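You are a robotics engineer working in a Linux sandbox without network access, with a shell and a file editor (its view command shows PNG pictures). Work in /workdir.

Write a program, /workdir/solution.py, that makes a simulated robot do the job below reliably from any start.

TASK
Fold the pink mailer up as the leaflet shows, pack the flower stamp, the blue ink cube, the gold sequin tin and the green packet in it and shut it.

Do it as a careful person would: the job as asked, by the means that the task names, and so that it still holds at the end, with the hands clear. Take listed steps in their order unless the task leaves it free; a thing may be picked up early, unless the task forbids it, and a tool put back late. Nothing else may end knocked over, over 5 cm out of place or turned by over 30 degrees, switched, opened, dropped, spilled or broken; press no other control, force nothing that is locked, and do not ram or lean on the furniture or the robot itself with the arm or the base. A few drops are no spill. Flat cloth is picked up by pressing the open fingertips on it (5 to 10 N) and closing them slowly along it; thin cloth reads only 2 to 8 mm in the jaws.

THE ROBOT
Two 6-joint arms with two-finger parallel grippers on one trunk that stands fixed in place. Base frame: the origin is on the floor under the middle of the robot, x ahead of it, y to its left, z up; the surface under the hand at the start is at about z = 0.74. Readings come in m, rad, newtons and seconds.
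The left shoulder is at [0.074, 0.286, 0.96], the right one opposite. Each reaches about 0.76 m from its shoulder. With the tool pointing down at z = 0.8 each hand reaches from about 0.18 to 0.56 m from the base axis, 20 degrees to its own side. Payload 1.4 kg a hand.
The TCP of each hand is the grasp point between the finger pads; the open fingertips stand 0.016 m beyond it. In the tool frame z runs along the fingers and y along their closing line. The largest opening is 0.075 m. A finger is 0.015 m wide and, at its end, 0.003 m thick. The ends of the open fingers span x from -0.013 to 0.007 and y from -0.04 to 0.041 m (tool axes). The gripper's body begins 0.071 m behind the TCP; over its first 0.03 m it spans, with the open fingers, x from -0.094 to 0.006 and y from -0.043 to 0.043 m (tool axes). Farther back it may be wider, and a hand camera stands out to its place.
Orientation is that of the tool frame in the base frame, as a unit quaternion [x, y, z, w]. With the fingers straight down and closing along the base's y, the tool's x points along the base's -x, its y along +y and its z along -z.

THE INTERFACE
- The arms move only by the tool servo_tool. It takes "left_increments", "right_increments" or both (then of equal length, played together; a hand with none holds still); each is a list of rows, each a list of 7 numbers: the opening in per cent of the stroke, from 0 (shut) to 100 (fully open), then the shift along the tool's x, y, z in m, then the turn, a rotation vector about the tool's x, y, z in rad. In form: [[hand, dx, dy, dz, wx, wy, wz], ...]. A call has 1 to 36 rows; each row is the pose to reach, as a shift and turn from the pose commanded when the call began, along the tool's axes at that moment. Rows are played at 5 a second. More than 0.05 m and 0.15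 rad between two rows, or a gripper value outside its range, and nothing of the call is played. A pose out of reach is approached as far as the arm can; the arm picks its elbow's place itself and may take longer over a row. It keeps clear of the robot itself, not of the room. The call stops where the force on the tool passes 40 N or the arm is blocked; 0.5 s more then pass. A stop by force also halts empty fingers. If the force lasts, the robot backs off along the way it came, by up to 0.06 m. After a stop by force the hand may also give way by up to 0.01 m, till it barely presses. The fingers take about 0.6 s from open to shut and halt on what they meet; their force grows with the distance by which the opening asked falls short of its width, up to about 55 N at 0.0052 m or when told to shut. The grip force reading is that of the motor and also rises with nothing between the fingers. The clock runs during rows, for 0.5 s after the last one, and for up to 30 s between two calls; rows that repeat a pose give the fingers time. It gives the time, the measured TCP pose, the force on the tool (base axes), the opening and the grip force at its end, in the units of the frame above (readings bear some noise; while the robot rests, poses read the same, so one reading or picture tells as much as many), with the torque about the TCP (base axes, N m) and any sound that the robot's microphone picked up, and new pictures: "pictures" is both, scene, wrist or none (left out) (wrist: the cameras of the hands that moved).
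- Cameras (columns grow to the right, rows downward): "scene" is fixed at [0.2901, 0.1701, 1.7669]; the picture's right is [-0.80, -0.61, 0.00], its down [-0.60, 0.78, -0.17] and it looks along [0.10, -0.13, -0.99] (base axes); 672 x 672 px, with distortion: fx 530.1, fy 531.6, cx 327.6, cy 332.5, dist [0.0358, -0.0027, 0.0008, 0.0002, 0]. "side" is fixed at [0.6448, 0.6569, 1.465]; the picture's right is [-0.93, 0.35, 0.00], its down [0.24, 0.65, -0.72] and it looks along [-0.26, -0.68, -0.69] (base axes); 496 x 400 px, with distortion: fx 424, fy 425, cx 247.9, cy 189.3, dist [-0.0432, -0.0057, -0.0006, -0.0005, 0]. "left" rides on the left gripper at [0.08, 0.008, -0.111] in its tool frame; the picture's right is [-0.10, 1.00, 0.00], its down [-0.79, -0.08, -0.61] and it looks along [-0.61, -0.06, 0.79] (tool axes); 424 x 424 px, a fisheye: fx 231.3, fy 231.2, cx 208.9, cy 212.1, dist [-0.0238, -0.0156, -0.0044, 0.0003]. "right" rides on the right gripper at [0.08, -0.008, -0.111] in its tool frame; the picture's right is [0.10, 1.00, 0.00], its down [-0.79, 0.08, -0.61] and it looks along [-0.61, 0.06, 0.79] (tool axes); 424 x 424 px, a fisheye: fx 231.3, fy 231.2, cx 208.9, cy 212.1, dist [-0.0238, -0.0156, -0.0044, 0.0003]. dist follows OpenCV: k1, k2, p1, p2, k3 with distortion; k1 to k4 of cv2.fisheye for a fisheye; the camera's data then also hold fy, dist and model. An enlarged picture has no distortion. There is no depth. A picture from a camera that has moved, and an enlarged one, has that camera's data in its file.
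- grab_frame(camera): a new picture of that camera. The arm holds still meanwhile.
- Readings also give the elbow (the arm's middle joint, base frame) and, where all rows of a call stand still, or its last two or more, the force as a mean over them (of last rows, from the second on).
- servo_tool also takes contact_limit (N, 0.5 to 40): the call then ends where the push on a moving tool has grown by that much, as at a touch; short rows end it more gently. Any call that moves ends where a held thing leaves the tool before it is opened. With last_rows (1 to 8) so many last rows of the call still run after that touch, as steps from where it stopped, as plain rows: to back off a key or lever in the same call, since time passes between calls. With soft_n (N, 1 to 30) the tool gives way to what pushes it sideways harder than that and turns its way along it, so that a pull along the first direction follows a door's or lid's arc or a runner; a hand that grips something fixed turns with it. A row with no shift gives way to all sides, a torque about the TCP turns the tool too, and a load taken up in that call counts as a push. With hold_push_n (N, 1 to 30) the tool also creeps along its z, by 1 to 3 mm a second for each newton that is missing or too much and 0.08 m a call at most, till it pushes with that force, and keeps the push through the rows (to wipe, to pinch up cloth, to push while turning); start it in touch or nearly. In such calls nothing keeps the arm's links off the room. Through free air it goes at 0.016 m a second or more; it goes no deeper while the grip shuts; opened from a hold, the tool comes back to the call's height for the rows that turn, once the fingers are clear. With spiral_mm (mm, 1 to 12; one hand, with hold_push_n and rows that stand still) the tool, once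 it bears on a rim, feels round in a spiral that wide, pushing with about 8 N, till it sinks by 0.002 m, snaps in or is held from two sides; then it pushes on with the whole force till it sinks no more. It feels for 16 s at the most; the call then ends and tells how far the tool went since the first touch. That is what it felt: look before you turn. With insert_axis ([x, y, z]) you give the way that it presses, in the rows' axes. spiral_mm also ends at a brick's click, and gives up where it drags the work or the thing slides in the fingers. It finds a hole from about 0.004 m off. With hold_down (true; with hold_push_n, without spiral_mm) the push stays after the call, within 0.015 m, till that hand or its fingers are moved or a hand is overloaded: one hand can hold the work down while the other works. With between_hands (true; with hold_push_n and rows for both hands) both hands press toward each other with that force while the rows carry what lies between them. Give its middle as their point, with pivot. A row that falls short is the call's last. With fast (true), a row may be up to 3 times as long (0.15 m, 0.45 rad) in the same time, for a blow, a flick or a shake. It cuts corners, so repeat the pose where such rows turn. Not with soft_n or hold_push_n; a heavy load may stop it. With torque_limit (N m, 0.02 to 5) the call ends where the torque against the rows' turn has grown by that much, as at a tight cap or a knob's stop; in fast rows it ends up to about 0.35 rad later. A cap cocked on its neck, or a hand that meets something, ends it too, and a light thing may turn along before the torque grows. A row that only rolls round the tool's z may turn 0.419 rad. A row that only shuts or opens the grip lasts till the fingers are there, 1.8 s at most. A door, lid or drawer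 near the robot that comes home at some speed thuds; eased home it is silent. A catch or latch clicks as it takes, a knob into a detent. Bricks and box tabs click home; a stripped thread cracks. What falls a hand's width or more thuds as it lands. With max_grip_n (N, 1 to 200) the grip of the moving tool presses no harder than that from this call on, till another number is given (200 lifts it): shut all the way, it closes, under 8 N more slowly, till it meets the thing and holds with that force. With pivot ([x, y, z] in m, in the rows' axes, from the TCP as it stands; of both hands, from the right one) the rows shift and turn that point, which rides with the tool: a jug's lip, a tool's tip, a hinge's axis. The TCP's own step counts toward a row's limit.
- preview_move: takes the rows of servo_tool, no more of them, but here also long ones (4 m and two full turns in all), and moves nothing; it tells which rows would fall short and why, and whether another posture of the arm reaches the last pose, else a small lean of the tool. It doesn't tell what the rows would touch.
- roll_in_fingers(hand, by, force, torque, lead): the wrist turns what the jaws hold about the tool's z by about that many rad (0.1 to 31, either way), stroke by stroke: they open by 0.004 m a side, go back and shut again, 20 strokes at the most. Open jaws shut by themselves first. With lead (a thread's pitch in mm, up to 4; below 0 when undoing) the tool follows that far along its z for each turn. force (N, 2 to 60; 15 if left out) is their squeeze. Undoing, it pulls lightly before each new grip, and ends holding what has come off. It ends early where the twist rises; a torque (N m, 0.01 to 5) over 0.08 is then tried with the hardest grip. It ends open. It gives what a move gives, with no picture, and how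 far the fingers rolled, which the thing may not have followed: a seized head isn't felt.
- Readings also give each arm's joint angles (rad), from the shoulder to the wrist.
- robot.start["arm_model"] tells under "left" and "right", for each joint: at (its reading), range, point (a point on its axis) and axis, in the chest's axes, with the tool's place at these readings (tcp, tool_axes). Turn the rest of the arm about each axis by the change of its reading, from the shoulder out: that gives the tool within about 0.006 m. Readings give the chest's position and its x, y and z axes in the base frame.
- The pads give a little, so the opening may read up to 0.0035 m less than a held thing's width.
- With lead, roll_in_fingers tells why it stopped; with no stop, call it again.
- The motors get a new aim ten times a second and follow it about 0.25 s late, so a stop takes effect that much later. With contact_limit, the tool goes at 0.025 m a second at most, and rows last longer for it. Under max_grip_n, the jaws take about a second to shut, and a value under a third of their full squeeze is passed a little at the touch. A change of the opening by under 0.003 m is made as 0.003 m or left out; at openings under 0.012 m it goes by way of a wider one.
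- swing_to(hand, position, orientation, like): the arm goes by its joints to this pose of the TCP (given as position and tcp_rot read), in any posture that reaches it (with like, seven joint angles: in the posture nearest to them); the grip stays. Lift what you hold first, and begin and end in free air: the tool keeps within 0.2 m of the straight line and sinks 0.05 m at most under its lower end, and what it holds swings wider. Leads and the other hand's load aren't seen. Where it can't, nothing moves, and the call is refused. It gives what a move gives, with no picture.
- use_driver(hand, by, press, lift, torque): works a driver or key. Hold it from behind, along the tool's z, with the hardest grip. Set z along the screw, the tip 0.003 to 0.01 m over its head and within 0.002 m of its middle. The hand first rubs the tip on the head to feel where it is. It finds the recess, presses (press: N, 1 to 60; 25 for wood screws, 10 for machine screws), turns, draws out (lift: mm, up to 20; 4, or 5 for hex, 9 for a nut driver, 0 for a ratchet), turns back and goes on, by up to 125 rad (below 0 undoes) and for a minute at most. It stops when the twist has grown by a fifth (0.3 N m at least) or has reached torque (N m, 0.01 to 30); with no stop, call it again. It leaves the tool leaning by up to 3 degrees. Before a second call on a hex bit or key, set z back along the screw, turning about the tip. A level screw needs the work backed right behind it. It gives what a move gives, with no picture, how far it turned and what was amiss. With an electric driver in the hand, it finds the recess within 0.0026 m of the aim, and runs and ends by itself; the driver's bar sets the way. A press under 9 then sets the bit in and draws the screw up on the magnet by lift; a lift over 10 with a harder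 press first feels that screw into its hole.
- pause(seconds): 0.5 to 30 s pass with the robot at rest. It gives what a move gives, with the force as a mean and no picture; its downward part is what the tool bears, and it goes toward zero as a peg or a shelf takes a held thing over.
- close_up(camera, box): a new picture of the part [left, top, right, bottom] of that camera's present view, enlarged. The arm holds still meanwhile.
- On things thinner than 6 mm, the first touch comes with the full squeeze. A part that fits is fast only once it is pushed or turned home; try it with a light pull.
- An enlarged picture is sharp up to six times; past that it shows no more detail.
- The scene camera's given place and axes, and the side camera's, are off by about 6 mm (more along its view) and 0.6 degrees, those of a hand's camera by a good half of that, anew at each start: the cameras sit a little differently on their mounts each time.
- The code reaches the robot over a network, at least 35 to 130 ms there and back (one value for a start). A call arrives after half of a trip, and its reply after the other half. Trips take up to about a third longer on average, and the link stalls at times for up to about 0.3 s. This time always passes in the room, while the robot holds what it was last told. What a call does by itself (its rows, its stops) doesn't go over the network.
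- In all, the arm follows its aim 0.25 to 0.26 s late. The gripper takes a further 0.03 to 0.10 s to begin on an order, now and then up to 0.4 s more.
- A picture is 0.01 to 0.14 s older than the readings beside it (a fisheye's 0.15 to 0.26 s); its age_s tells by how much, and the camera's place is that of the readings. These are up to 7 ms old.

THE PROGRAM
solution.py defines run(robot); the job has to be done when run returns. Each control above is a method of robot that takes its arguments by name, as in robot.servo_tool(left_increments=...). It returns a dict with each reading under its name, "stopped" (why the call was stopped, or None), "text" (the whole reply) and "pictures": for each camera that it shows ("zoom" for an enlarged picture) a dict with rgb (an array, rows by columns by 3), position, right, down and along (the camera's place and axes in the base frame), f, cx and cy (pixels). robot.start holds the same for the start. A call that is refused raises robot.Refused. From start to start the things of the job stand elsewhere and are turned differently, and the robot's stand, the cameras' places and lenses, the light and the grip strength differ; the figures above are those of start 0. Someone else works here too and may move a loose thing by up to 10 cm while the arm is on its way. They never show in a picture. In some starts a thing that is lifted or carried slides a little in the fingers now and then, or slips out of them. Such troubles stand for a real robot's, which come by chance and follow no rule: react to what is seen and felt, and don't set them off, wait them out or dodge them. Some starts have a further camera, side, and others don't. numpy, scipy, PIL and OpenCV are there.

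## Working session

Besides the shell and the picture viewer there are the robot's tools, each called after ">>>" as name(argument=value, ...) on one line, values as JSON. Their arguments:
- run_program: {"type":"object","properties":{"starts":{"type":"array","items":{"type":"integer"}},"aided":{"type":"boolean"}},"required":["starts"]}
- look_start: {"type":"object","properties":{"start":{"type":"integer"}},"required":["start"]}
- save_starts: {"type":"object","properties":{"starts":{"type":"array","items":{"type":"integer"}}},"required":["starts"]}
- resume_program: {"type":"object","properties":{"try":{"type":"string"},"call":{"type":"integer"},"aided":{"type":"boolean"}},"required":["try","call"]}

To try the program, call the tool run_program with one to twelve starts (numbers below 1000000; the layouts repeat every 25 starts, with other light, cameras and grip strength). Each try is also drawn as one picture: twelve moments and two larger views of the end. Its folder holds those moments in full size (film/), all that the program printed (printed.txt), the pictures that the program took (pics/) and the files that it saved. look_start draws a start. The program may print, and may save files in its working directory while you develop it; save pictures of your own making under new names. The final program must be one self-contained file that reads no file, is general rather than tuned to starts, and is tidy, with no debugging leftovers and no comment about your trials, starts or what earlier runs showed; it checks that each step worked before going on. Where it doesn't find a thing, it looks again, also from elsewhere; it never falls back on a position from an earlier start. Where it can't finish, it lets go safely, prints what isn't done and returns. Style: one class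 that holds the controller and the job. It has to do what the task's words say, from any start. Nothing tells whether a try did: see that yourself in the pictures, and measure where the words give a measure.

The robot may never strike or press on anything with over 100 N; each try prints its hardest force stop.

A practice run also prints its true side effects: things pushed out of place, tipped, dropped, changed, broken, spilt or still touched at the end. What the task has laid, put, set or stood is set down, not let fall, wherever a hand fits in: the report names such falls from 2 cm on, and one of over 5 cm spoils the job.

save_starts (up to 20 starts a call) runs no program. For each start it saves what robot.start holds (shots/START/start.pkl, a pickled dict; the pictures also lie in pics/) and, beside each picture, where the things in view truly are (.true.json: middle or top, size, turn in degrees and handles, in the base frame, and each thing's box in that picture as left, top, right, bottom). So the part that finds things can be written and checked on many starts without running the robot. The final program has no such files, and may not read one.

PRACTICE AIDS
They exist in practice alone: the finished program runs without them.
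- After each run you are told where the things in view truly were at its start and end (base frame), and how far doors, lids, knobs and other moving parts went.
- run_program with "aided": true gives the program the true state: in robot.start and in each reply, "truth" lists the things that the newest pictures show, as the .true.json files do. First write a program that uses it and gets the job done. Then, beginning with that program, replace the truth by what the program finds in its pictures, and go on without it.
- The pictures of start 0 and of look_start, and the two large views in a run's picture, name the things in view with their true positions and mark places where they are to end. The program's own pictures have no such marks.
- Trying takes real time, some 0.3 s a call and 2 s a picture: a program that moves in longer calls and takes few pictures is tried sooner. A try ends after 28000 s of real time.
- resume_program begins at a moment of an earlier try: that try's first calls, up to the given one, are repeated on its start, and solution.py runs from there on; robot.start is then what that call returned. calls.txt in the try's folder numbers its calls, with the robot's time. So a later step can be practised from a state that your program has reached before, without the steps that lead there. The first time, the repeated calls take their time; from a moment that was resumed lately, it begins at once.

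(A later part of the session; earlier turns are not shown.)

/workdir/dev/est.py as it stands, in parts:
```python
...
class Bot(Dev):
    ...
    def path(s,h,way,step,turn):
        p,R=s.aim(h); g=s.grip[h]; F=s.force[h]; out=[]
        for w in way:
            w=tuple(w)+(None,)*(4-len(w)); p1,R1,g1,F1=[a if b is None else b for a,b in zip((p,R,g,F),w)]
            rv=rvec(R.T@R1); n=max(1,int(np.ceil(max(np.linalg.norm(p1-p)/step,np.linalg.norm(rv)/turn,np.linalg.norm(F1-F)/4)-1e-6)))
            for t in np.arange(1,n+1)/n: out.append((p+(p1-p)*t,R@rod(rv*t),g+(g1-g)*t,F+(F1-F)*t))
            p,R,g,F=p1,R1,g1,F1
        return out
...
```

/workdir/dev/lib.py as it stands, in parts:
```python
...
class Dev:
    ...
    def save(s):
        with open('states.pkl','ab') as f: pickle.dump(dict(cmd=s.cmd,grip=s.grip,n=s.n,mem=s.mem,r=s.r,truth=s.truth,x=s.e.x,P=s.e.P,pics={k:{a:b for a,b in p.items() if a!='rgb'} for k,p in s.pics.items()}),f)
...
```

```bash
cd /workdir && cat src/f_shut.py
```

```text
    # ------------------------------------------------------------ the lid

    def stand_on_side(self, hand):
        """Holds the box down clear of its wing: one fingertip on a side wall's top, the other against its outside."""
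        turn, gap = Rx(-70), 16.0
        seat = vec(0, 90, 66) + turn @ Y * gap / 2
        self.use(hand, TIP)
        self.go(hand, at(seat + vec(0, 40, 35), turn, gap), at(seat + vec(0, 16, 8)))
        self.go(hand, at(seat + 8 * Z), step=5)
        self.lean(hand, seat, 17, -Z - 0.15 * Y)

    def lid_grip(self, lid, gap=None, away=0.0, radius=104.0):
        turn = Ry(-max(lid, -10)) @ Rz(-90) @ Ry(-55)
        return at(on_panel("lid", vec(124.7 + radius, 42, 1.5), back=90, lid=lid) + away * turn[:, 2], turn, gap)

    def hold_lid(self, hand):
        lid = self.angle("lid")
        self.use(hand, TIP)
        self.go(hand, self.lid_grip(lid, 60, 100, 134), self.lid_grip(lid, 60, 60, 112), self.lid_grip(lid))
        self.pinch(hand, [at(gap=20)], 40)

    def fold_wing(self, hand):
        """Pushes a wing in and far round while the other hand holds the lid."""
        holder, lid = OTHER[hand], 6.0

        def behind(angle, force=0.0, out=0.0):
            turn, shift = panel_pose("left_wing", back=90, lid=lid, left_wing=angle)
            return at(turn @ vec(198.7, 127.4, -2.5) + shift + out * Y,
                      Ry(-lid - np.interp(angle, (60, 150), (0, 22))) @ Rz(-90) @ Ry(-55), 0, force * turn[:, 2])

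        if self.angle("lid") < -8:
            self.bring_near()
            self.stand_on_side(hand)
            self.hold_lid(holder)
            self.go(holder, *(self.lid_grip(angle) for angle in (0, 12, 22, 12, lid)))
            self.withdraw(hand, 65)
        else:
            self.hold_lid(holder)
            self.go(holder, self.lid_grip(lid))
        self.use(hand, TIP)
        self.go(hand, behind(-25, out=70), behind(-25))
        self.go(hand, *(behind(a, 1) for a in sweep(-10, 90, 15)), *(behind(a, 1.5) for a in sweep(102, 160, 12)),
                step=15, dwell=1)
        self.wait(5)
        self.go(hand, *(behind(a) for a in sweep(143, 75, 17)), behind(75, out=70))
        self.go(holder, self.lid_grip(0))
        self.release(holder, 100)
        self.rest(*HANDS)
        self.assume_angles({"lid": -2, f"{hand}_wing": 89})
        self.look(lid=(-24, 16), **{f"{hand}_wing": (0, 104)})
        if self.angle(f"{hand}_wing") < 60:
            raise RuntimeError(f"the {hand} wing is not in")
        self.locked.add(f"{hand}_wing")

    def bend_tuck(self):
        """Bends the tuck flap over by its corner."""
        def grip(tuck, gap=None, away=0.0, lid=None):
            lid = np.interp(tuck, (0, 60), (0, -10)) if lid is None else lid
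            turn = Ry(-lid - tuck) @ Rz(-90) @ Ry(-52)
            corner = on_panel("tuck", vec(275.8, 52, 1.5), back=90.5, lid=lid, tuck=tuck)
            return at(corner + away * turn[:, 2], turn, gap)

        tuck, lid = self.angle("tuck"), self.angle("lid")
        self.use("left", TIP)
        self.go("left", grip(tuck, 50, 90, lid), grip(tuck, 50, 0, lid))
        self.pinch("left", [at(gap=20)], 40)
        self.go("left", *map(grip, sweep(tuck, 96, 10)), dwell=1)
        self.go("left", *map(grip, sweep(86, 44, 11)))
        self.go("left", grip(44, 20), dwell=2, grip=200)
        self.go("left", grip(44, 20, 70))
        self.assume_angles({"lid": -6, "tuck": 44})

    def tuck_in(self):
        """Steers the tuck flap over with one finger and pinches it in across the lid's edge."""
        lid_rest, tuck_rest = self.angle("lid"), self.angle("tuck")
        ajar = np.clip(lid_rest, 34, 52)

        def resistance(lid, tuck):
            """The force at the finger that the two creases take."""
            square, bend = crease_torque(tuck, tuck_rest) / 42, np.radians(tuck)
            along = (crease_torque(lid, lid_rest) - square * (42 + 119 * np.cos(bend))) / (119 * np.sin(bend))
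            return Ry(-90 - lid - tuck) @ vec(along, 0, square)

        def steering(lid, tuck, above=0.0, share=0.8):
            slope = np.interp(min(lid, 34) + tuck, (40, 75, 100, 132), (0, -14, -14, 2)) + max(0.0, lid - 34)
            near = on_tuck(lid, tuck, 42, above)
            far = near + Ry(-slope) @ X * np.interp(tuck, (65, 98), (75, 62))
            return span(near, far, share * resistance(lid, tuck))

        def pinching(lid, push=NONE):
            return span(on_tuck(lid, 126, 33), on_lid(lid), 1.2 * Ry(-90 - lid) @ Z + push)

        self.use("left", HEEL)
        self.go("left", steering(lid_rest, tuck_rest, 32, 0), steering(lid_rest, tuck_rest, 4, 0))
        stops = [(lid_rest, tuck_rest), (max(lid_rest, 20), tuck_rest + 5), (ajar - 1, max(tuck_rest + 10, 64)),
                 (ajar + 1, 82), (ajar, 98)]
        for a, b in zip(stops, stops[1:]):
            self.go("left", *(steering(*angles) for angles in np.linspace(a, b, 5)[1:]), step=10)
            self.check_way("left")
        self.go("left", span(on_tuck(ajar, 103, 41), on_lid(ajar), 0.6 * resistance(ajar, 100)), step=4, dwell=1)
        self.go("left", pinching(ajar + 2, X - Z), step=4, dwell=2)
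        for lids in np.array_split(sweep(ajar + 6, 70, 4), 2):
            self.check_way("left", 22)
            self.go("left", *map(pinching, lids), step=6)
        self.go("left", pinching(70), pressing(72, 1), step=6, swing=3.5, dwell=1)

    def press_lid(self):
        """Presses the lid down and keeps it there while its crease settles."""
        for lid in (80, 86, 90, 92, 94, 96, 98):
            self.check_way("left")
            self.go("left", pressing(lid, 2), step=5, dwell=1)
            if self.borne("left") > 10:
                break
        self.withdraw("right", 40)
        self.rest("right")
        self.wait(8)
        self.go("left", pressing(88, 0), pressing(82, 0), pressing(82, 0, 70), step=10)
        self.rest("left")

    def shut(self):
        if self.angle("lid") < 70:
            self.stand_on_side("right")
            self.look(lid=(-24, 60))
            if self.angle("tuck") < 30:
                self.bend_tuck()
                self.look(lid=(-24, 20), tuck=(12, 60))
            if self.angle("tuck") < 30:
                raise RuntimeError("the tuck flap does not stay bent")
            self.tuck_in()
        else:
            self.use("left", HEEL)
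            self.go("left", pressing(70, 0, 50), pressing(70, 0))
        self.press_lid()
        self.assume_angles({"lid": 91, "tuck": 89})
        self.look(lid=(-24, 92), tuck=(36, 92))
        if self.angle("lid") < 86.5:
            raise RuntimeError("the lid does not stay shut")

    # ------------------------------------------------------------- the job

    def steps(self):
        """Each step, and the hinges that trouble with it may leave anywhere between two angles."""
        def ears(hand):
            return {"back": (56, 100), f"{hand}_front_ear": (-48, 100), f"{hand}_back_ear": (-48, 100)}

        def wall(hand):
            return {f"{hand}_outer": (0, 92), f"{hand}_top": (0, 60), f"{hand}_inner": (0, 68)}

        def wing(hand):
            return {"lid": (-28, 20), f"{hand}_wing": (-24, 104)}

        blank = {"back": (0, 100), "lid": (-28, 4), "front": (0, 48), "left_wing": (-8, 48)}
        return [("finding the blank", {}, self.survey),
                ("fetching far goods", {}, self.fetch_far_goods),
                ("laying the blank out", {}, self.lay_out),
                ("the back wall", blank, self.fold_back),
                ("the front wall", {"front": (0, 100)}, self.fold_front),
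                *((f"the {hand} ears", ears(hand), self.fold_ears, hand) for hand in ("left", "right")),
                *((f"the {hand} wall", wall(hand), self.fold_side, hand) for hand in ("right", "left")),
                ("bringing the box near", {}, self.bring_near),
                *((f"packing the {name}", {}, self.pack, name) for name in GOODS),
                *((f"the {hand} wing", wing(hand), self.fold_wing, hand) for hand in ("right", "left")),
                ("shutting the lid", {"lid": (-24, 92), "tuck": (0, 92)}, self.shut)]

    def attempt(self, title, loose, step, *arguments):
        """Does a step; after trouble it lets go, looks again and tries anew."""
        for number in range(4):
            try:
                if number and self.places:
                    self.look(**loose)
                step(*arguments)
                return True
            except RuntimeError as trouble:
                print(f"Trouble with {title}: {trouble}.")
                self.let_go()
        return False

    def run(self):
        steps = self.steps()
        for number, step in enumerate(steps):
            if not self.attempt(*step):
                print("Not done: " + ", ".join(title for title, *_ in steps[number:]) + ".")
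                return
        print("The mailer is folded, packed and shut.")


def run(robot):
    Packer(robot).run()
```

```bash
cd /workdir && ls runs/144_start7012/pics | grep png | tail -42 | tr '\n' ' '; python3 - <<'E'
from PIL import Image, ImageDraw
import glob,os
d='runs/144_start7012/pics/'
fs=sorted(glob.glob(d+'*_scene.png'))[-12:]
W=Image.new('RGB',(4*400,3*400))
for i,f in enumerate(fs):
    im=Image.open(f).convert('RGB').crop((235,320,415,500)).resize((400,400),Image.BICUBIC)
    ImageDraw.Draw(im).text((4,4),os.path.basename(f),fill=(255,255,0))
    W.paste(im,((i%4)*400,(i//4)*400))
W.save('/tmp/s7012.png')
E
```

```text
473_scene.png 477_right.png 484_scene.png 485_left.png 486_right.png 498_scene.png 501_scene.png 502_left.png 503_right.png 523_scene.png 524_left.png 525_right.png 538_scene.png 539_left.png 540_right.png 547_scene.png 548_left.png 549_right.png 557_scene.png 558_left.png 559_right.png 578_scene.png 579_left.png 580_right.png 590_scene.png 591_left.png 592_right.png 602_scene.png 603_left.png 604_right.png 614_scene.png 615_left.png 616_right.png 627_scene.png 628_left.png 629_right.png 639_scene.png 640_left.png 641_right.png 652_scene.png 653_left.png 654_right.png 
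```

View /tmp/s7012.png

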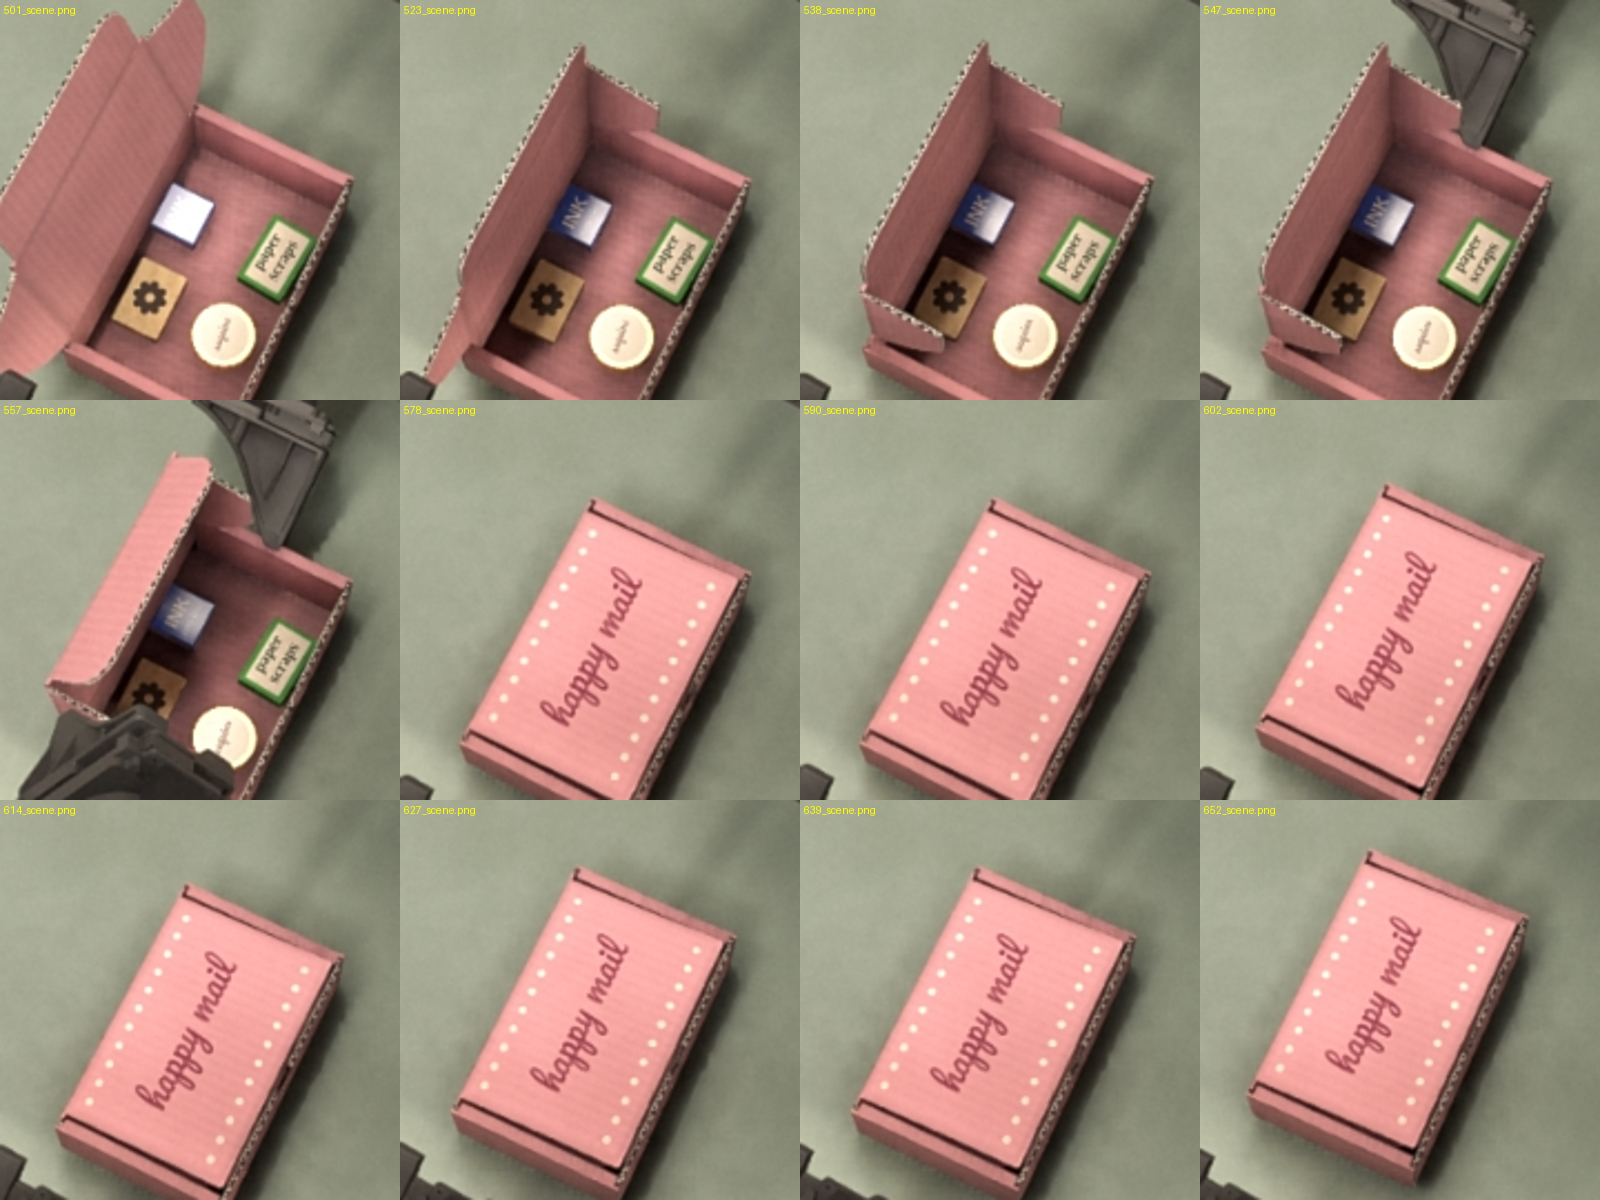

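```bash
cd /workdir && cat src/e_pack.py
```

```text
    # -------------------------------------------------------------- packing

    def goods_view(self, camera):
        picture = self.picture(camera)
        return dict(self.view(picture), tints=tints(picture["colour"]))

    def see(self, name, view, shape, middles):
        """Notes where a good lies, if a view shows it in a shape near one of some places."""
        middles = in_sight(view, middles)
        if not middles:
            return False
        found = locate(view, shape, middles, 12 if shape.fallen else 100)
        expected = name in self.goods and np.linalg.norm(found.place - self.goods[name].place) < 15
        if shape.fallen:
            return expected and found.share - found.off_colour > 0.35
        if found.share < (0.5 if expected else 0.62):
            return False
        self.goods[name] = found
        return True

    def see_again(self, name, view):
        return name in self.goods and self.see(name, view, self.goods[name].shape, [self.goods[name].place])

    def see_fallen(self, name, views):
        """Notes where a good lies that may have toppled, by the pose on which several views agree."""
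        region = [self.goods[name].place] if name in self.set_in else WHOLE_TABLE
        others = [other.place for its, other in self.goods.items() if its != name]
        guesses = [locate(view, shape, in_sight(view, region))
                   for view in views if in_sight(view, region) for shape in GOODS[name].shapes]
        shares = [borne_out(guess, views) * all(np.linalg.norm(guess.place - other) > 20 for other in others)
                  for guess in guesses]
        if max(shares) > (0.36 if name in self.set_in else 0.2):
            self.goods[name] = guesses[np.argmax(shares)]
        elif name not in self.set_in:
            raise RuntimeError(f"the {name} cannot be seen")

    def find(self, *names):
        """Looks for goods; for those that stay hidden also from elsewhere, and then as they may have fallen."""
        views = []
        for poses in ({}, ASIDE, AHEAD, ABOVE):
            self.rest(*HANDS)
            if poses:
                self.travel({hand: [pose] for hand, pose in poses.items()}, step=45, swing=8, dwell=1)
            for camera in ("scene", "right", "left"):
                views.append(self.goods_view(camera))
                names = [name for name in names if not (
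                    self.see_again(name, views[-1]) or self.see(name, views[-1], GOODS[name].upright, WHOLE_TABLE))]
                if not names:
                    return
        for name in names:
            self.see_fallen(name, views)

    def is_inside(self, name):
        x, y, _ = self.local("left", self.goods[name].place)
        return abs(x) < 56 and abs(y) < 86

    def is_seated(self, name):
        """Whether a good lies in the box clear of where the tuck flap and the wings come down."""
        seen = self.goods[name]
        x, y, _ = self.local("left", seen.place + seen.shape.outline @ Rz(seen.yaw).T).T
        return self.is_inside(name) and x.min() > -54 and abs(y).max() < 83

    def box_points(self):
        poses = self.panel_poses(self.state)
        return np.vstack([PANELS[name].rim @ turn.T + shift for name, (turn, shift) in poses.items()])

    def choose_grip(self, name, box_points, hands=HANDS):
        """The best way to take a good: within reach, clear of box and other goods, and leaning as its slot asks."""
        seen, grips = self.goods[name], []
        others = [other.place + other.shape.height * Z + disc(max(other.shape.size))
                  for other in self.goods.values() if other is not seen]
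        points = np.vstack([box_points - height * Z for height in (0, 45, 90)] + others)
        points = points[(np.linalg.norm((points - seen.place)[:, :2], axis=1) < 260) & (points[:, 2] > TABLE + 5)]
        for hand, yaw in itertools.product(hands, seen.yaw + np.arange(0, 360, 10)):
            off_course = abs(wrapped(yaw - bearing(seen.place - self.chains[hand].points[0])))
            askew = 0 if seen.shape.round else abs((yaw - seen.yaw + 45) % 90 - 45)
            across = (MIRROR[hand] @ (self.places["pack"] - seen.place))[1]
            if askew > 20 or off_course > 75 or across > 78:
                continue
            gap = min(FULL_GAP, max(GOODS[name].upright.size) + 20 + askew / 2)
            for pitch in sweep(0, 48, 4):
                height = 2.5 + 6 * np.sin(np.radians(pitch)) + 0.4 * (seen.shape.height - 17)
                tip, turn = seen.place + height * Z, Rz(yaw) @ Ry(-pitch) @ DOWN
                room = hand_clearance(tip, turn, gap, points) if len(points) else np.inf
                off_trunk = (tip - 190 * turn[:, 2])[0] - np.interp(pitch, (0, 16, 28), (245, 254, 234))
                cramped = max(0, 8 - room) + max(0, -off_trunk)
                cost = (0.7 * abs(pitch - GOODS[name].pitch) + 1.5 * askew + 0.25 * off_course + 4 * cramped
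                        + 0.1 * max(0.0, across))
                grips.append(SimpleNamespace(hand=hand, tip=tip, turn=turn, gap=gap, pitch=pitch,
                                             height=height, room=room, cost=cost))
        for hand in hands:
            self.use(hand, TIP)
        return next((grip for grip in sorted(grips, key=lambda grip: grip.cost)
                     if self.reaches(grip.hand, grip.tip, grip.turn, 3)), None)

    def go_round(self, hand, goal, **options):
        """Takes a hand to a waypoint in the base frame; once the lid stands, by a lane that passes its wing."""
        def in_lane(point):
            x, y, z = self.local(hand, point)
            return self.in_base(hand, at((min(x, 180), max(y, 250), z)))[0]

        lane = [at(in_lane(self.aim(hand)[0])), at(in_lane(goal[0]), *goal[1:])] if self.locked else []
        self.travel({hand: lane + [goal]}, **options)

    def leave_goods(self, hand):
        self.rise(hand, 100)
        self.go_round(hand, self.in_base(hand, at((-10, 250, 130))))

    def lower_round(self, grip, most):
        """Lowers open fingers round a good in two stages; tells whether they got there without landing on it."""
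        for heights in ((30, 16, 9), (4, 0)):
            self.travel({grip.hand: [at(grip.tip + height * Z) for height in heights]}, step=15, dwell=1)
            if self.borne(grip.hand) > most:
                return False
        return True

    def approach(self, name):
        """Brings open fingers down round a good. Where it is not seen or felt to be, it is sought anew."""
        for number in range(6):
            grip, expected = self.choose_grip(name, self.box_points()), self.goods[name].place
            if grip is None:
                raise RuntimeError(f"the {name} is out of reach")
            self.rest(*HANDS)
            self.go_round(grip.hand, at(grip.tip + (60 + grip.pitch) * Z, grip.turn, grip.gap), swing=8, dwell=2)
            view = self.goods_view(grip.hand)
            seen = self.see_again(name, view)
            # The hand's slanted view tells little along its line of sight.
            sight, shift = expected - view["place"], self.goods[name].place - expected
            shift -= sight * (shift @ sight) / (sight @ sight)
            in_place = np.linalg.norm(shift) < 15
            if in_place and (seen or number > 1 or self.goods[name].shape.fallen):
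                grip.tip = grip.tip + shift * (1, 1, 0)
                if self.lower_round(grip, 8 + 2 * number):
                    return grip
            self.leave_goods(grip.hand)
            if in_place:
                self.find(name)
        raise RuntimeError(f"the {name} is not where it is expected")

    def holds(self, grip):
        return max(12, grip.width - 8) < self.gap(grip.hand) < grip.width + 4

    def check_hold(self, grip):
        if not self.holds(grip):
            raise RuntimeError(f"the {grip.hand} hand does not hold the good")

    def set_down(self, grip, tip):
        """Lowers a held good till it bears, lets go of it and lifts the hand."""
        hand = grip.hand
        for height in (12, 5, 0, -3):
            self.travel({hand: [at(tip + height * Z)]}, step=8, dwell=1)
            if self.borne(hand) > 12:
                break
        self.check_hold(grip)
        self.travel({hand: [at(gap=min(FULL_GAP, grip.width + 9))]}, dwell=3, grip=200)
        self.rise(hand, 100)

    def carry(self, name, deliver):
        """Picks a good up and has it delivered; after trouble it is set down where it was taken."""
        grip = self.approach(name)
        hand = grip.hand
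        self.travel({hand: [at(gap=0)]}, dwell=5, grip=15)
        grip.width = self.gap(hand)
        grip.length = max(self.goods[name].shape.size, key=lambda side: abs(side - grip.width))
        try:
            self.check_hold(grip)
            self.travel({hand: [at(grip.tip + (85 if self.is_inside(name) and self.locked else 30) * Z)]}, step=15)
            self.check_hold(grip)
            deliver(name, grip)
        except RuntimeError:
            if self.holds(grip):
                self.rise(hand, 100)
                self.go_round(hand, at(grip.tip + 90 * Z, grip.turn))
                self.set_down(grip, grip.tip)
            self.leave_goods(hand)
            raise

    def park(self, name, grip):
        """Sets a held good down on a free spot on its hand's side."""
        wanted, options = {"left": ((340, 540), (sweep(320, 440, 20), sweep(520, 600, 20))),
                           "right": ((460, -280), (sweep(360, 560, 20), sweep(-400, -200, 20)))}[grip.hand]
        others = [other.place[:2] for its, other in self.goods.items() if its != name]
        free = [(x, y) for x, y in itertools.product(*options) if np.linalg.norm(vec(x, y) - others, axis=1).min() > 90]
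        x, y = min(free, key=lambda spot: np.linalg.norm(np.subtract(spot, wanted))
                   + 12 * max(0.0, 15 - self.clearance((*spot, 0), disc(100))))
        tip = vec(x, y, TABLE + grip.height)
        turn = Rz(bearing(tip - self.chains[grip.hand].points[0])) @ Ry(-min(grip.pitch, 40)) @ DOWN
        self.travel({grip.hand: [at(vec(440, (grip.tip[1] + y) / 2, tip[2] + 45)), at(tip + 30 * Z, turn)]})
        self.check_hold(grip)
        self.set_down(grip, tip)
        self.goods[name].place = vec(x, y, TABLE)

    def fetch_far_goods(self):
        """Moves goods aside that the raised lid would later shield from the hands."""
        origin, axes = table_pose(*self.places["pack"])
        poses = {name: panel_pose(name, back=90, lid=-25) for name in ("lid", "tuck", "left_wing", "right_wing")}
        lid = np.vstack([PANELS[name].rim @ turn.T + shift for name, (turn, shift) in poses.items()]) @ axes.T + origin
        self.find(*GOODS)
        for name in sorted(GOODS, key=lambda name: self.goods[name].place[0]):
            side = "left" if self.goods[name].place[1] > origin[1] + 100 else "right"
            grip = self.choose_grip(name, lid, [side])
            if grip is None or grip.room < 0:
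                self.carry(name, self.park)
                self.find(name)

    def put_in(self, name, grip):
        """Takes a held good over the side wall and sets it down in its slot."""
        hand, good = grip.hand, GOODS[name]
        height = max(45, self.aim(hand)[0][2] - TABLE)
        self.go_round(hand, self.in_base(hand, at((-25, 220, height), Ry(-good.pitch))), dwell=1)
        self.check_hold(grip)
        self.look()
        slot = MIRROR[hand] @ vec(3 + good.row * (51 - grip.length / 2), 34 * good.column, 3 + grip.height)
        over = slot + vec(-10 * good.row, 0, 88)
        turn = self.posture(hand, (slot, over),
                            (Rz(-yaw) @ Ry(-good.pitch - more) for more in (0, 5, 10) for yaw in (0, 8, 16)))
        self.go(hand, at((-25, 170, over[2]), turn), at(over * (0, 1, 1) - 25 * X), at(over))
        self.check_hold(grip)
        self.go(hand, at(over - 62 * Z), step=15)
        self.set_down(grip, self.in_base(hand, at(slot))[0])
        self.goods[name].place = self.in_base(hand, at(slot - grip.height * Z))[0]
        self.set_in.add(name)
        self.go(hand, at((-25, 100, 115)))

    def pack(self, name):
        """Puts a good in the box, and sets it right if it has come to lie in the lid's way or in another's slot."""
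        self.bring_near()
        self.find(name)
        if not self.is_seated(name):
            self.carry(name, self.put_in)
        elif name not in self.set_in:
            self.set_in.add(name)
            grip = self.choose_grip(name, self.box_points())
            if grip is not None and grip.room > 0:
                self.carry(name, self.put_in)
        self.find(name)
        if not self.is_seated(name):
            raise RuntimeError(f"the {name} does not lie well in the box")
```

```bash
cd /workdir && cat src/a_goods.py && sed -n 1,140p src/a_base.py
```

```text
# --------------------------------------------------------------- the goods

# Colours are log(red / green), log(blue / green) and half the log of the lightness.
BLUE, LETTERS, GREEN, GOLD = (-0.24, 0.48, -0.13), (-0.1, 0.25, 0.05), (-0.3, -0.65, -0.18), (0.25, -0.65, -0.08)
WOOD, FLOWER, LABEL = (0.19, -0.33, 0.12), (0.28, -0.36, -0.5), (0.09, -0.17, 0.16)
RUBBER, BLACK = (0.55, -0.25, -0.22), (0.0, -0.1, -0.6)
SUPPORTS = {9.0: (0.19, -0.33, -0.03), 0.0: (-0.03, -0.14, -0.15), 3.0: (0.39, -0.03, -0.08)}
SHADE = (0.06, -0.08, -0.35)


def oblong(length, width):
    return vec((1, 1, 0), (-1, 1, 0), (-1, -1, 0), (1, -1, 0)) * (length / 2, width / 2, 0)


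def disc(width):
    return np.array([Rz(angle) @ X * width / 2 for angle in range(0, 360, 15)])


def posed(height, blocks, *marks, fallen=True):
    """One way a good can lie: its height, and the shapes and colours of its blocks and print from above."""
    outline = np.vstack([shape for shape, _ in blocks])
    return SimpleNamespace(height=height, blocks=blocks, marks=marks, fallen=fallen, outline=outline,
                           size=np.ptp(outline, axis=0)[:2], round=len(blocks[0][0]) > 4)


def good(row, column, body, colour, sole, *marks, height=17.0):
    """A thing to pack: its slot in the box, its looks when upright, and when it has fallen on its face or an edge."""
    upright, (thick, under) = posed(height, [(body, colour)], *marks, fallen=False), sole
    on_edge = [posed(tall, [(oblong(long, height - thick) + Y * thick / 2, colour),
                            (oblong(long, thick) - Y * (height - thick) / 2, under)])
               for long, tall in set(itertools.permutations(upright.size))]
    return SimpleNamespace(row=row, column=column, pitch=40 if row > 0 else 15, upright=upright,
                           shapes=[upright, posed(height, [(body, colour)], (body, under)), *on_edge])


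GOODS = {
    "flower stamp": good(1, 1, oblong(50, 36), WOOD, (3, RUBBER), (disc(21), FLOWER), (disc(6), WOOD)),
    "blue ink cube": good(1, -1, oblong(36, 36), BLUE, (7, BLACK), (disc(22), LETTERS)),
    "gold sequin tin": good(-1, 1, disc(46), GOLD, (3, GOLD), (disc(35), LABEL)),
    "green packet": good(-1, -1, oblong(54, 36), GREEN, (3, GREEN), (oblong(46, 28), LABEL)),
}


def tints(colour):
    red, green, blue = np.log(colour + 8).transpose(2, 0, 1)
    return np.dstack([red - green, blue - green, (red + green + blue) / 6])


def likeness(shape, yaw, support, foot, pitch):
    """How a good looks on the level of its top, where its foot appears shifted."""
    half = int((np.hypot(*shape.size) / 2 + 1) / pitch)
    image = np.full((6 * half + 3, 6 * half + 3, 3), SUPPORTS[support], np.float32)
    blocks, marks = ([(outline @ Rz(yaw).T, colour) for outline, colour in parts]
                     for parts in (shape.blocks, shape.marks))
    blocks.sort(key=lambda block: block[0].mean(0) @ foot)
    sides = [(np.vstack([outline, outline + foot]), np.add(colour, SHADE)) for outline, colour in blocks]
    for outline, colour in sides + blocks + marks:
        pixels = outline[:, 1::-1] * 3 / pitch + 3 * half + 1
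        fill(image, cv2.convexHull(pixels.astype(np.float32))[:, 0], tuple(colour))
    image = cv2.resize(image, None, fx=1 / 3, fy=1 / 3, interpolation=cv2.INTER_AREA)
    return cv2.GaussianBlur(image, (0, 0), 2.4 / pitch)


def match_good(view, shape, support, middle, reach, pitch, yaws):
    """The place around middle where a good fits a view best, with the share of its looks that is seen there."""
    xs, ys = (middle[i] + np.arange(-reach - 36, reach + 37, pitch) for i in range(2))
    above = from_above(view, view["tints"], xs, ys, TABLE + support + shape.height)
    above = cv2.GaussianBlur(above, (0, 0), 1.2 / pitch)
    foot = (view["place"] - middle) * (1, 1, 0) * shape.height / (view["place"][2] - TABLE - support)
    models = [likeness(shape, yaw, support, foot, pitch) for yaw in yaws]
    half = len(models[0]) // 2
    mean, square = (cv2.blur(image, models[0].shape[:2])[half:-half, half:-half] for image in (above, above ** 2))
    off_colour = ((mean - models[0].mean((0, 1)))[..., :2] ** 2).sum(2)
    spread = np.sqrt((square - mean ** 2).sum(2) + 0.3 * off_colour + 0.003)
    scores = np.array([cv2.matchTemplate(above, model, cv2.TM_CCOEFF) / np.sqrt(model.var((0, 1)).sum())
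                       for model in models]) / spread / (2 * half + 1) ** 2
    k, i, j = np.unravel_index(scores.argmax(), scores.shape)
    body = abs(models[k] - SUPPORTS[support]).sum(2) > 0.2
    miss = (above[i:i + len(body), j:j + len(body)] - models[k])[body].mean(0)
    return SimpleNamespace(share=scores[k, i, j], off_colour=np.hypot(*miss[:2]), shape=shape, yaw=yaws[k],
                           place=vec(xs[i + half], ys[j + half], TABLE + support))


def support_at(view, place):
    """The height of what lies round a place, told by its colour."""
    ring = sample(view["tints"], project(view, place + disc(80))[None], 0.0)[0]
    return min(SUPPORTS, key=lambda support: np.median(np.linalg.norm((ring - SUPPORTS[support])[:, :2], axis=1)))


def in_sight(view, places):
    sight = np.inf if view["camera"] == "scene" else 330
    return [place for place in places if np.linalg.norm((place - view["place"])[:2]) < sight]


def locate(view, shape, middles, reach=100):
    """The best fit of a good within reach of any of some places."""
    period = 180 * len(shape.blocks)
    rough = [match_good(view, shape, support, middle, reach, 3.0, range(0, period, 20))
             for middle in middles for support in SUPPORTS]
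    rough.sort(key=lambda one: -one.share)
    return max((match_good(view, shape, support_at(view, one.place), one.place, 18, 1.0, range(0, period, 5))
                for one in rough[:3]), key=lambda one: one.share)


def borne_out(found, views):
    """How well a good's pose fits the three viewpoints that show it best."""
    shares = {}
    for view in views:
        match = match_good(view, found.shape, found.place[2] - TABLE, found.place, 8, 2.0, [found.yaw])
        viewpoint = tuple(view["place"] // 20)
        shares[viewpoint] = max(match.share - 1.5 * match.off_colour, shares.get(viewpoint, 0.0))
    return sum(sorted(shares.values())[-3:]) / 3


def hand_clearance(tip, turn, gap, points):
    """How far some points stay from the blocks that make up fingers, gripper and camera."""
    blocks = [((-20, 6), gap / 2 + 6, (0, 29)), ((-60, 6), gap / 2 + 12, (29, 42)), ((-92, 6), gap / 2 + 16, (42, 87)),
              ((-94, 35), 43, (87, 235)), ((0, 107), 25, (118, 140))]
    local = (points - tip) @ turn * (1, 1, -1)
    return min(np.maximum(vec(xs[0], -y, zs[0]) - local, local - vec(xs[1], y, zs[1])).max(1).min()
               for xs, y, zs in blocks)


WHOLE_TABLE = [vec(x, y, TABLE) for x in (240, 430, 620) for y in range(-500, 600, 190)]
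ASIDE = {"left": at((300, 400, 980), DOWN, FULL_GAP), "right": at((280, -330, 980), DOWN, FULL_GAP)}
AHEAD = {"left": at((460, 400, 940), Ry(-15) @ DOWN, FULL_GAP), "right": at((470, -350, 940), Ry(-15) @ DOWN, FULL_GAP)}
ABOVE = {"right": at((360, 40, 890), Rz(8) @ DOWN, FULL_GAP)}
"""Folds the pink mailer up, packs the four goods in it and shuts it.

Lengths are in mm, forces in N and angles in degrees (joints and the state
estimate are in radians). The mailer's frame has its origin on the table under
the middle of its base, x toward the lid and y to the left. Waypoints in that
frame are written for the left hand and are mirrored for the right one.
"""
import itertools
import re
from types import SimpleNamespace

import cv2
import numpy as np
from scipy.spatial.transform import Rotation

TABLE = 740.0
X, Y, Z = np.eye(3)
NONE = np.zeros(3)
DOWN = np.diag([-1.0, 1.0, -1.0])
HANDS = ("left", "right")
OTHER = {"left": "right", "right": "left"}
MIRROR = {"left": np.eye(3), "right": np.diag([1.0, -1.0, 1.0])}


# ---------------------------------------------------------------- geometry

def vec(*values):
    return np.array(values, float)


def rotation(vector):
    return cv2.Rodrigues(np.asarray(vector, float))[0]


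def rotvec(matrix):
    return Rotation.from_matrix(matrix).as_rotvec()


def Rx(angle):
    return rotation(X * np.radians(angle))


def Ry(angle):
    return rotation(Y * np.radians(angle))


def Rz(angle):
    return rotation(Z * np.radians(angle))


def bearing(vector):
    return np.degrees(np.arctan2(vector[1], vector[0]))


def wrapped(angle):
    return (angle + 180) % 360 - 180


def sweep(first, last, pitch):
    """Values from first to last, no more than pitch apart."""
    return np.linspace(first, last, int(np.ceil(abs(last - first) / pitch)) + 1)


def arc(hinge, flat, angle, radius, behind=0.0):
    """A point on, or behind, a flap that lay along flat and has risen by angle."""
    c, s = np.cos(np.radians(angle)), np.sin(np.radians(angle))
    return hinge + radius * (flat * c + Z * s) + behind * (flat * s - Z * c)


def at(tip=None, turn=None, gap=None, push=None):
    """A waypoint: place, turn from fingers-down, opening and force. None keeps the last."""
    return tuple(None if part is None else np.asarray(part, float) for part in (tip, turn, gap, push))


def table_pose(x, y, heading):
    return vec(x, y, TABLE), Rz(heading)


# -------------------------------------------------------------- the mailer

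def blank_panels():
    """Each panel of the die-cut blank with its parent, hinge and outline."""
    def flipped(points):
        return [(x, -y) for x, y in points][::-1]

    notch = [(-124.3 + 11 * np.cos(a), 11 * np.sin(a)) for a in np.radians(sweep(90, -90, 30))]
    corner = [(277.5 + 22 * np.sin(a), 60.2 + 22 * np.cos(a)) for a in np.radians(sweep(90, 0, 22.5))]
    halves = {
        "base": (None, 0.0, 1, [(61.5, 98.2), (-61.5, 98.2)]),
        "front": ("base", -61.5, 1, [(-61.5, 94.8), (-124.3, 94.8)] + notch[:4]),
        "back": ("base", 61.5, -1, [(124.7, 94.8), (61.5, 94.8)]),
        "lid": ("back", 124.7, -1, [(243.8, 87.4), (124.7, 87.4)]),
        "tuck": ("lid", 243.8, -1, corner[::-1] + [(243.8, 82.2)]),
    }
    sides = {
        "front_ear": ("front", [(-122, 94.8), (-64.3, 94.8), (-64.3, 148), (-68, 152), (-106, 152), (-120, 127)]),
        "back_ear": ("back", [(64.3, 94.8), (122, 94.8), (120, 127), (106, 152), (68, 152), (64.3, 148)]),
        "outer": ("base", [(-61.5, 98.2), (61.5, 98.2), (62.8, 105), (62.8, 161.3), (-62.8, 161.3), (-62.8, 105)]),
        "top": ("outer", [(-58.7, 161.3), (58.7, 161.3), (58.4, 168.1), (-58.4, 168.1)]),
        "inner": ("top", [(-58.4, 168.1), (58.4, 168.1), (55.8, 228.5), (44.5, 228.5), (42.5, 231.5), (22.5, 231.5),
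                          (20.5, 228.5), (-20.5, 228.5), (-22.5, 231.5), (-42.5, 231.5), (-44.5, 228.5),
                          (-55.8, 228.5)]),
        "wing": ("lid", [(127, 87.4), (236, 87.4), (217.5, 140.5), (177, 140.5), (163, 132.5), (151, 124),
                         (139, 112.5), (132, 104), (128, 96)]),
    }
    panels = {name: panel(parent, vec(x, 0, 1.5), sign * Y, half + flipped(half))
              for name, (parent, x, sign, half) in halves.items()}
    for hand, sign in zip(HANDS, (1, -1)):
        for name, (parent, points) in sides.items():
            panels[f"{hand}_{name}"] = panel(f"{hand}_{parent}" if parent in sides else parent,
                                             vec(0, sign * points[0][1], 1.5), sign * X,
                                             points if sign > 0 else flipped(points))
    return panels


def panel(parent, hinge, axis, points):
    """A panel, with points along its rim and the outward direction at each."""
    corners = np.c_[np.array(points, float), np.full(len(points), 1.5)]
    rim, outward, outline = [], [], []
    for a, b in zip(corners, np.roll(corners, -1, 0)):
        length = np.linalg.norm(b - a)
        if length > 0.1:
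            count = max(1, round(length / 4))
            rim += [a + (b - a) * (i + 0.5) / count for i in range(count)]
            outward += [np.cross(b - a, Z) / length] * count
            outline += [a + (b - a) * t for t in sweep(0, 1, 15 / length)[:-1]]
    return SimpleNamespace(parent=parent, hinge=hinge, axis=axis, rim=np.array(rim),
                           outward=np.array(outward), outline=np.array(outline))


PANELS = blank_panels()
HINGES = list(PANELS)[1:]
SLOTS = [panel(None, NONE, X, [(x - 12.5, y - 2.2), (x - 12.5, y + 2.2), (x + 12.5, y + 2.2), (x + 12.5, y - 2.2)])
         for x in (-32.5, 32.5) for y in (-91.4, 91.4)]
FRONT_HINGE, BACK_HINGE = PANELS["front"].hinge, PANELS["back"].hinge
SIDE_HINGE, WING_HINGE = PANELS["left_outer"].hinge, PANELS["left_wing"].hinge


def hangs_on(name, hinge):
    return name is not None and (name == hinge or hangs_on(PANELS[name].parent, hinge))
```

```bash
cd /workdir && cat build.sh && ls dev && cat dev/harness.py 2>/dev/null | head -150
```

```text
#!/bin/bash
# build.sh            -> final program
# build.sh dev CFG    -> with harness
cd /workdir; cat src/a_base.py src/a_goods.py src/b_control.py src/c_vision.py src/d_fold.py src/e_pack.py src/f_shut.py > final.py
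cp final.py solution.py
if [ "$1" = dev ]; then cat dev/harness.py >> solution.py; echo "CFG.update($2)" >> solution.py; fi
python3 -m py_compile solution.py
back.py
c1.py
dry.py
dry2.py
dry3.py
dry4.py
e1.py
e10.py
e11.py
e12.py
e13.py
e14.py
e15.py
e16.py
e17.py
e18.py
e19.py
e2.py
e20.py
e21.py
e22.py
e23.py
e24.py
e25.py
e26.py
e27.py
e28.py
e29.py
e3.py
e30.py
e31.py
e32.py
e33.py
e34.py
e35.py
e36.py
e37.py
e38.py
e39.py
e4.py
e40.py
e41.py
e42.py
e43.py
e44.py
e45.py
e46.py
e47.py
e48.py
e49.py
e5.py
e50.py
e51.py
e52.py
e53.py
e54.py
e55.py
e56.py
e57.py
e58.py
e59.py
e6.py
e60.py
e61.py
e62.py
e63.py
e7.py
e8.py
e9.py
ed.py
est.py
exp1.py
exp40.py
exp41.py
fallen.py
g0.py
g1.py
g10.py
g2.py
g3.py
g4.py
g5.py
g6.py
g7.py
g8.py
g9.py
geo.py
h1.py
h2.py
h3.py
h4.py
harness.py
help.py
kin.py
lay.py
lg.py
lib.py
model.py
old_solution.py
places.py
prim.py
prim2.py
prim3.py
prim4.py
prim5.py
probe.py
relook.py
side.py
t1.py
tr.sh
tt.sh
util.py
wall.py

# ======================= dev harness
import pickle, os, time, traceback, sys
CFG=dict(resume=None,stop=None,cheat=False,retry=True,trace=False,dump=True)
np.set_printoptions(precision=1, suppress=True, linewidth=170)
TRUE={'front':'front wall','back':'back wall','lid':'lid','tuck':'tuck flap'}
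for _h in HANDS: TRUE.update({f'{_h}_front_ear':f'{_h} front ear',f'{_h}_back_ear':f'{_h} back ear',f'{_h}_outer':f'{_h} outer wall',f'{_h}_top':f'{_h} wall top',f'{_h}_inner':f'{_h} inner wall',f'{_h}_wing':f'{_h} lid wing'})
def short(n): return ''.join(w[0] for w in n.split('_')).upper() if '_' in n else n
class Done(BaseException): pass
class Dev(Packer):
    def __init__(s,robot):
        s.n=0; s.truth={}; s.shots=[]; s.nlook=0
        if CFG['resume']:
            cands=CFG['resume'] if isinstance(CFG['resume'],list) else [CFG['resume']]
            def miss(c):
                r=pickle.load(open(f'/workdir/runs/{c[0]}/state_{c[1]}.pkl','rb'))['reading']
                return sum(np.linalg.norm(np.subtract(r[k],robot.start[k])) for k in ('left_position','right_position'))+1e-4*abs(r['t']-robot.start['t'])
            run_,k=min(cands,key=miss); print('resumed',run_,k); s.__dict__.update(pickle.load(open(f'/workdir/runs/{run_}/state_{k}.pkl','rb'))); s.robot=robot; s.shots=[]
            s.reading.update(robot.start); s.__dict__.setdefault('goods',{}); s.__dict__.setdefault('swaying',False); s.__dict__.setdefault('set_in',set()); [setattr(g,'shape',GOODS[n].upright) for n,g in s.goods.items() if not hasattr(getattr(g,'shape',None),'fallen')]; s.locked=set(s.__dict__.get('locked',[])); s.locked|={'front','back'} if s.locked else set(); s.index=CFG.get('index',s.index)
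        else: Packer.__init__(s,robot); s.index=0
        s.note(robot.start); s.log=open('log.txt','w',buffering=1); s.t0=time.time()
    def say(s,*a,loud=False):
        print(*a,file=s.log)
        if loud: print(*a)
    def note(s,r):
        for t in r.get('truth') or []: s.truth[t['name']]=dict(t,n=s.n)
    def call(s,name,**kw):
        if CFG['trace'] and name=='servo_tool' and s.index in CFG['trace']: kw['pictures']='both'
        try: r=Packer.call(s,name,**kw)
        finally: s.n+=1
        s.note(r)
        if r.get('stopped'): s.say('   STOP',s.n,r['stopped'][:120])
        if CFG.get('text') and name=='servo_tool': s.say('   TEXT',r['text'][:400].replace('\n',' | '))
        if 'out of reach' in r.get('text',''): s.say('   REACH',s.n,[l for l in r['text'].split('\n') if 'out of reach' in l],loud=True)
        if r.get('heard'): s.say('   heard',s.n,r['heard'])
        return r
    def travel(s,ways,**kw):
        try: Packer.travel(s,ways,**kw)
        finally:
            f=sys._getframe(1)
            while f.f_code.co_name in('go','together','go_round'): f=f.f_back
            o,B=s.box_pose()
            for h in ways:
                p,R=s.spot(h); a,Ra=s.aim(h)
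                s.say(f'#{s.n} t={s.reading["t"]} {f.f_code.co_name} {h[0]} tip={(p-o)@B} err={(p-a)@B} rot={np.degrees(np.linalg.norm(rotvec(R@Ra.T))):.1f} F={np.array(s.reading[h+"_contact_force"])@B} gap={s.gap(h):.1f} G={s.reading[h+"_grasp_force"]:.0f} q={np.round(np.degrees(s.read_joints(h))).astype(int)}')
            if CFG['trace'] and s.index in CFG['trace']: s.say('      true',' '.join(f'{short(n)}={a:.0f}' for n,a in s.true_angles(1).items() if abs(a)>2),s.true_box())
    def true_angles(s,age=4):
        return {n:s.truth['pink mailer '+k]['now'] for n,k in TRUE.items() if s.truth.get('pink mailer '+k,{'n':-99})['n']>s.n-age}
    def true_box(s):
        m=s.truth.get('pink mailer'); return None if not m else vec(1000*m['centre'][0],1000*m['centre'][1],wrapped(m['yaw']+90),m['tilt'])
    def picture(s,*a,**k):
        p=Packer.picture(s,*a,**k); s.shots=s.shots[-2:]+[p]; return p
    def fit(s,pictures,reaches):
        r=Packer.fit(s,pictures,reaches); s.share=r[2]; return r
    def look(s,**loose):
        before=s.state.copy(),s.covariance.copy(); t0=time.time(); s.share=-1
        try: Packer.look(s,**loose)
        finally:
            t=s.true_angles(); tb=s.true_box()
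            s.say(f'  look{s.nlook} #{s.n} share={s.share:.2f} box={s.box_place()}',f'd={s.box_place()-tb[:3]} tilt={tb[3]}' if tb is not None else '',
                ' '.join(f'{short(n)}={s.angle(n):.0f}'+(f'/{t[n]:.0f}' if n in t else '') for n in HINGES if n in loose or abs(s.angle(n)-t.get(n,s.angle(n)))>5),loud=CFG.get('loud',True))
            s.say('     all',' '.join(f'{short(n)}={s.angle(n):.0f}'+(f'/{t[n]:.0f}' if n in t else '') for n in HINGES if abs(s.angle(n))>2 or abs(t.get(n,0))>2),f'{time.time()-t0:.1f}s')
            if CFG['dump']:
                pickle.dump(dict(before=before,after=s.state.copy(),loose=loose,true=t,box=tb,chains=s.chains,step=s.index,pics=[{k:v for k,v in p.items() if k not in('colour','light','pink')} for p in s.shots]),open(f'look_{s.nlook:02d}.pkl','wb'))
            s.nlook+=1
            if CFG['cheat']: s.assume_angles(t,1)
    def see(s,name,view,shapes,middles):
        t0=time.time(); r=Packer.see(s,name,view,shapes,middles); t=s.truth.get(name)
        if r:
            g=s.goods[name]; d='' if not t else f"d={g.place[:2]-1000*np.array(t['centre'][:2])} dyaw={(g.yaw-t['yaw']+45)%90-45:.0f} foot={t['foot_top_z'][0]} tilt={t['tilt']} age={s.n-t['n']}"
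            s.say(f'   see {name} #{s.n} {view["camera"]} {g.share:.2f} {g.place} {g.yaw} h={g.shape.height:.0f}',d,f'{time.time()-t0:.1f}s')
        else: s.say(f'   see {name} #{s.n} {view["camera"]} none ({len(middles)})',t and (t['centre'],t['tilt'],s.n-t['n']))
        return r
    def see_fallen(s,name,views):
        t0=time.time(); t=s.truth.get(name)
        pickle.dump(dict(views=[{k:x for k,x in v.items() if k not in('colour','light','pink','tints')} for v in views],truth={n:s.truth.get(n) for n in GOODS}),open(f'views_{s.n}.pkl','wb'))
        Packer.see_fallen(s,name,views); g=s.goods[name]
        s.say(f'   FALLEN {name} #{s.n} {borne_out(g,views):.2f} {g.place} {g.yaw} h={g.shape.height:.0f} {time.time()-t0:.0f}s',t and (t['centre'],t['yaw'],t['tilt']),loud=True)
    def let_go(s):
        s.say(traceback.format_exc()[-700:])
        if not CFG['retry']: raise Done
        Packer.let_go(s)
    def run(s):
        steps=s.steps()
        try:
            while s.index<len(steps):
                d={k:v for k,v in s.__dict__.items() if k not in('robot','log','shots')}; d['reading']={k:v for k,v in s.reading.items() if k not in('pictures','truth')}
                pickle.dump(d,open(f'state_{s.index}.pkl','wb'))
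                s.say(f'== {s.index} {steps[s.index][0]} @{s.n} t={s.reading["t"]} real={time.time()-s.t0:.0f}',loud=CFG.get('loud',True))
                if s.index==CFG['stop']: break
                if not s.attempt(*steps[s.index]): print('GAVE UP at',s.index); break
                if s.index==0: s.say('  ',{k:v.tolist() for k,v in s.places.items()},s.box_place(),s.true_box(),loud=CFG.get('loud',True))
                s.index+=1
            if s.index==len(steps): print('ALL DONE')
        except Done: pass
def run(robot): Dev(robot).run()
```

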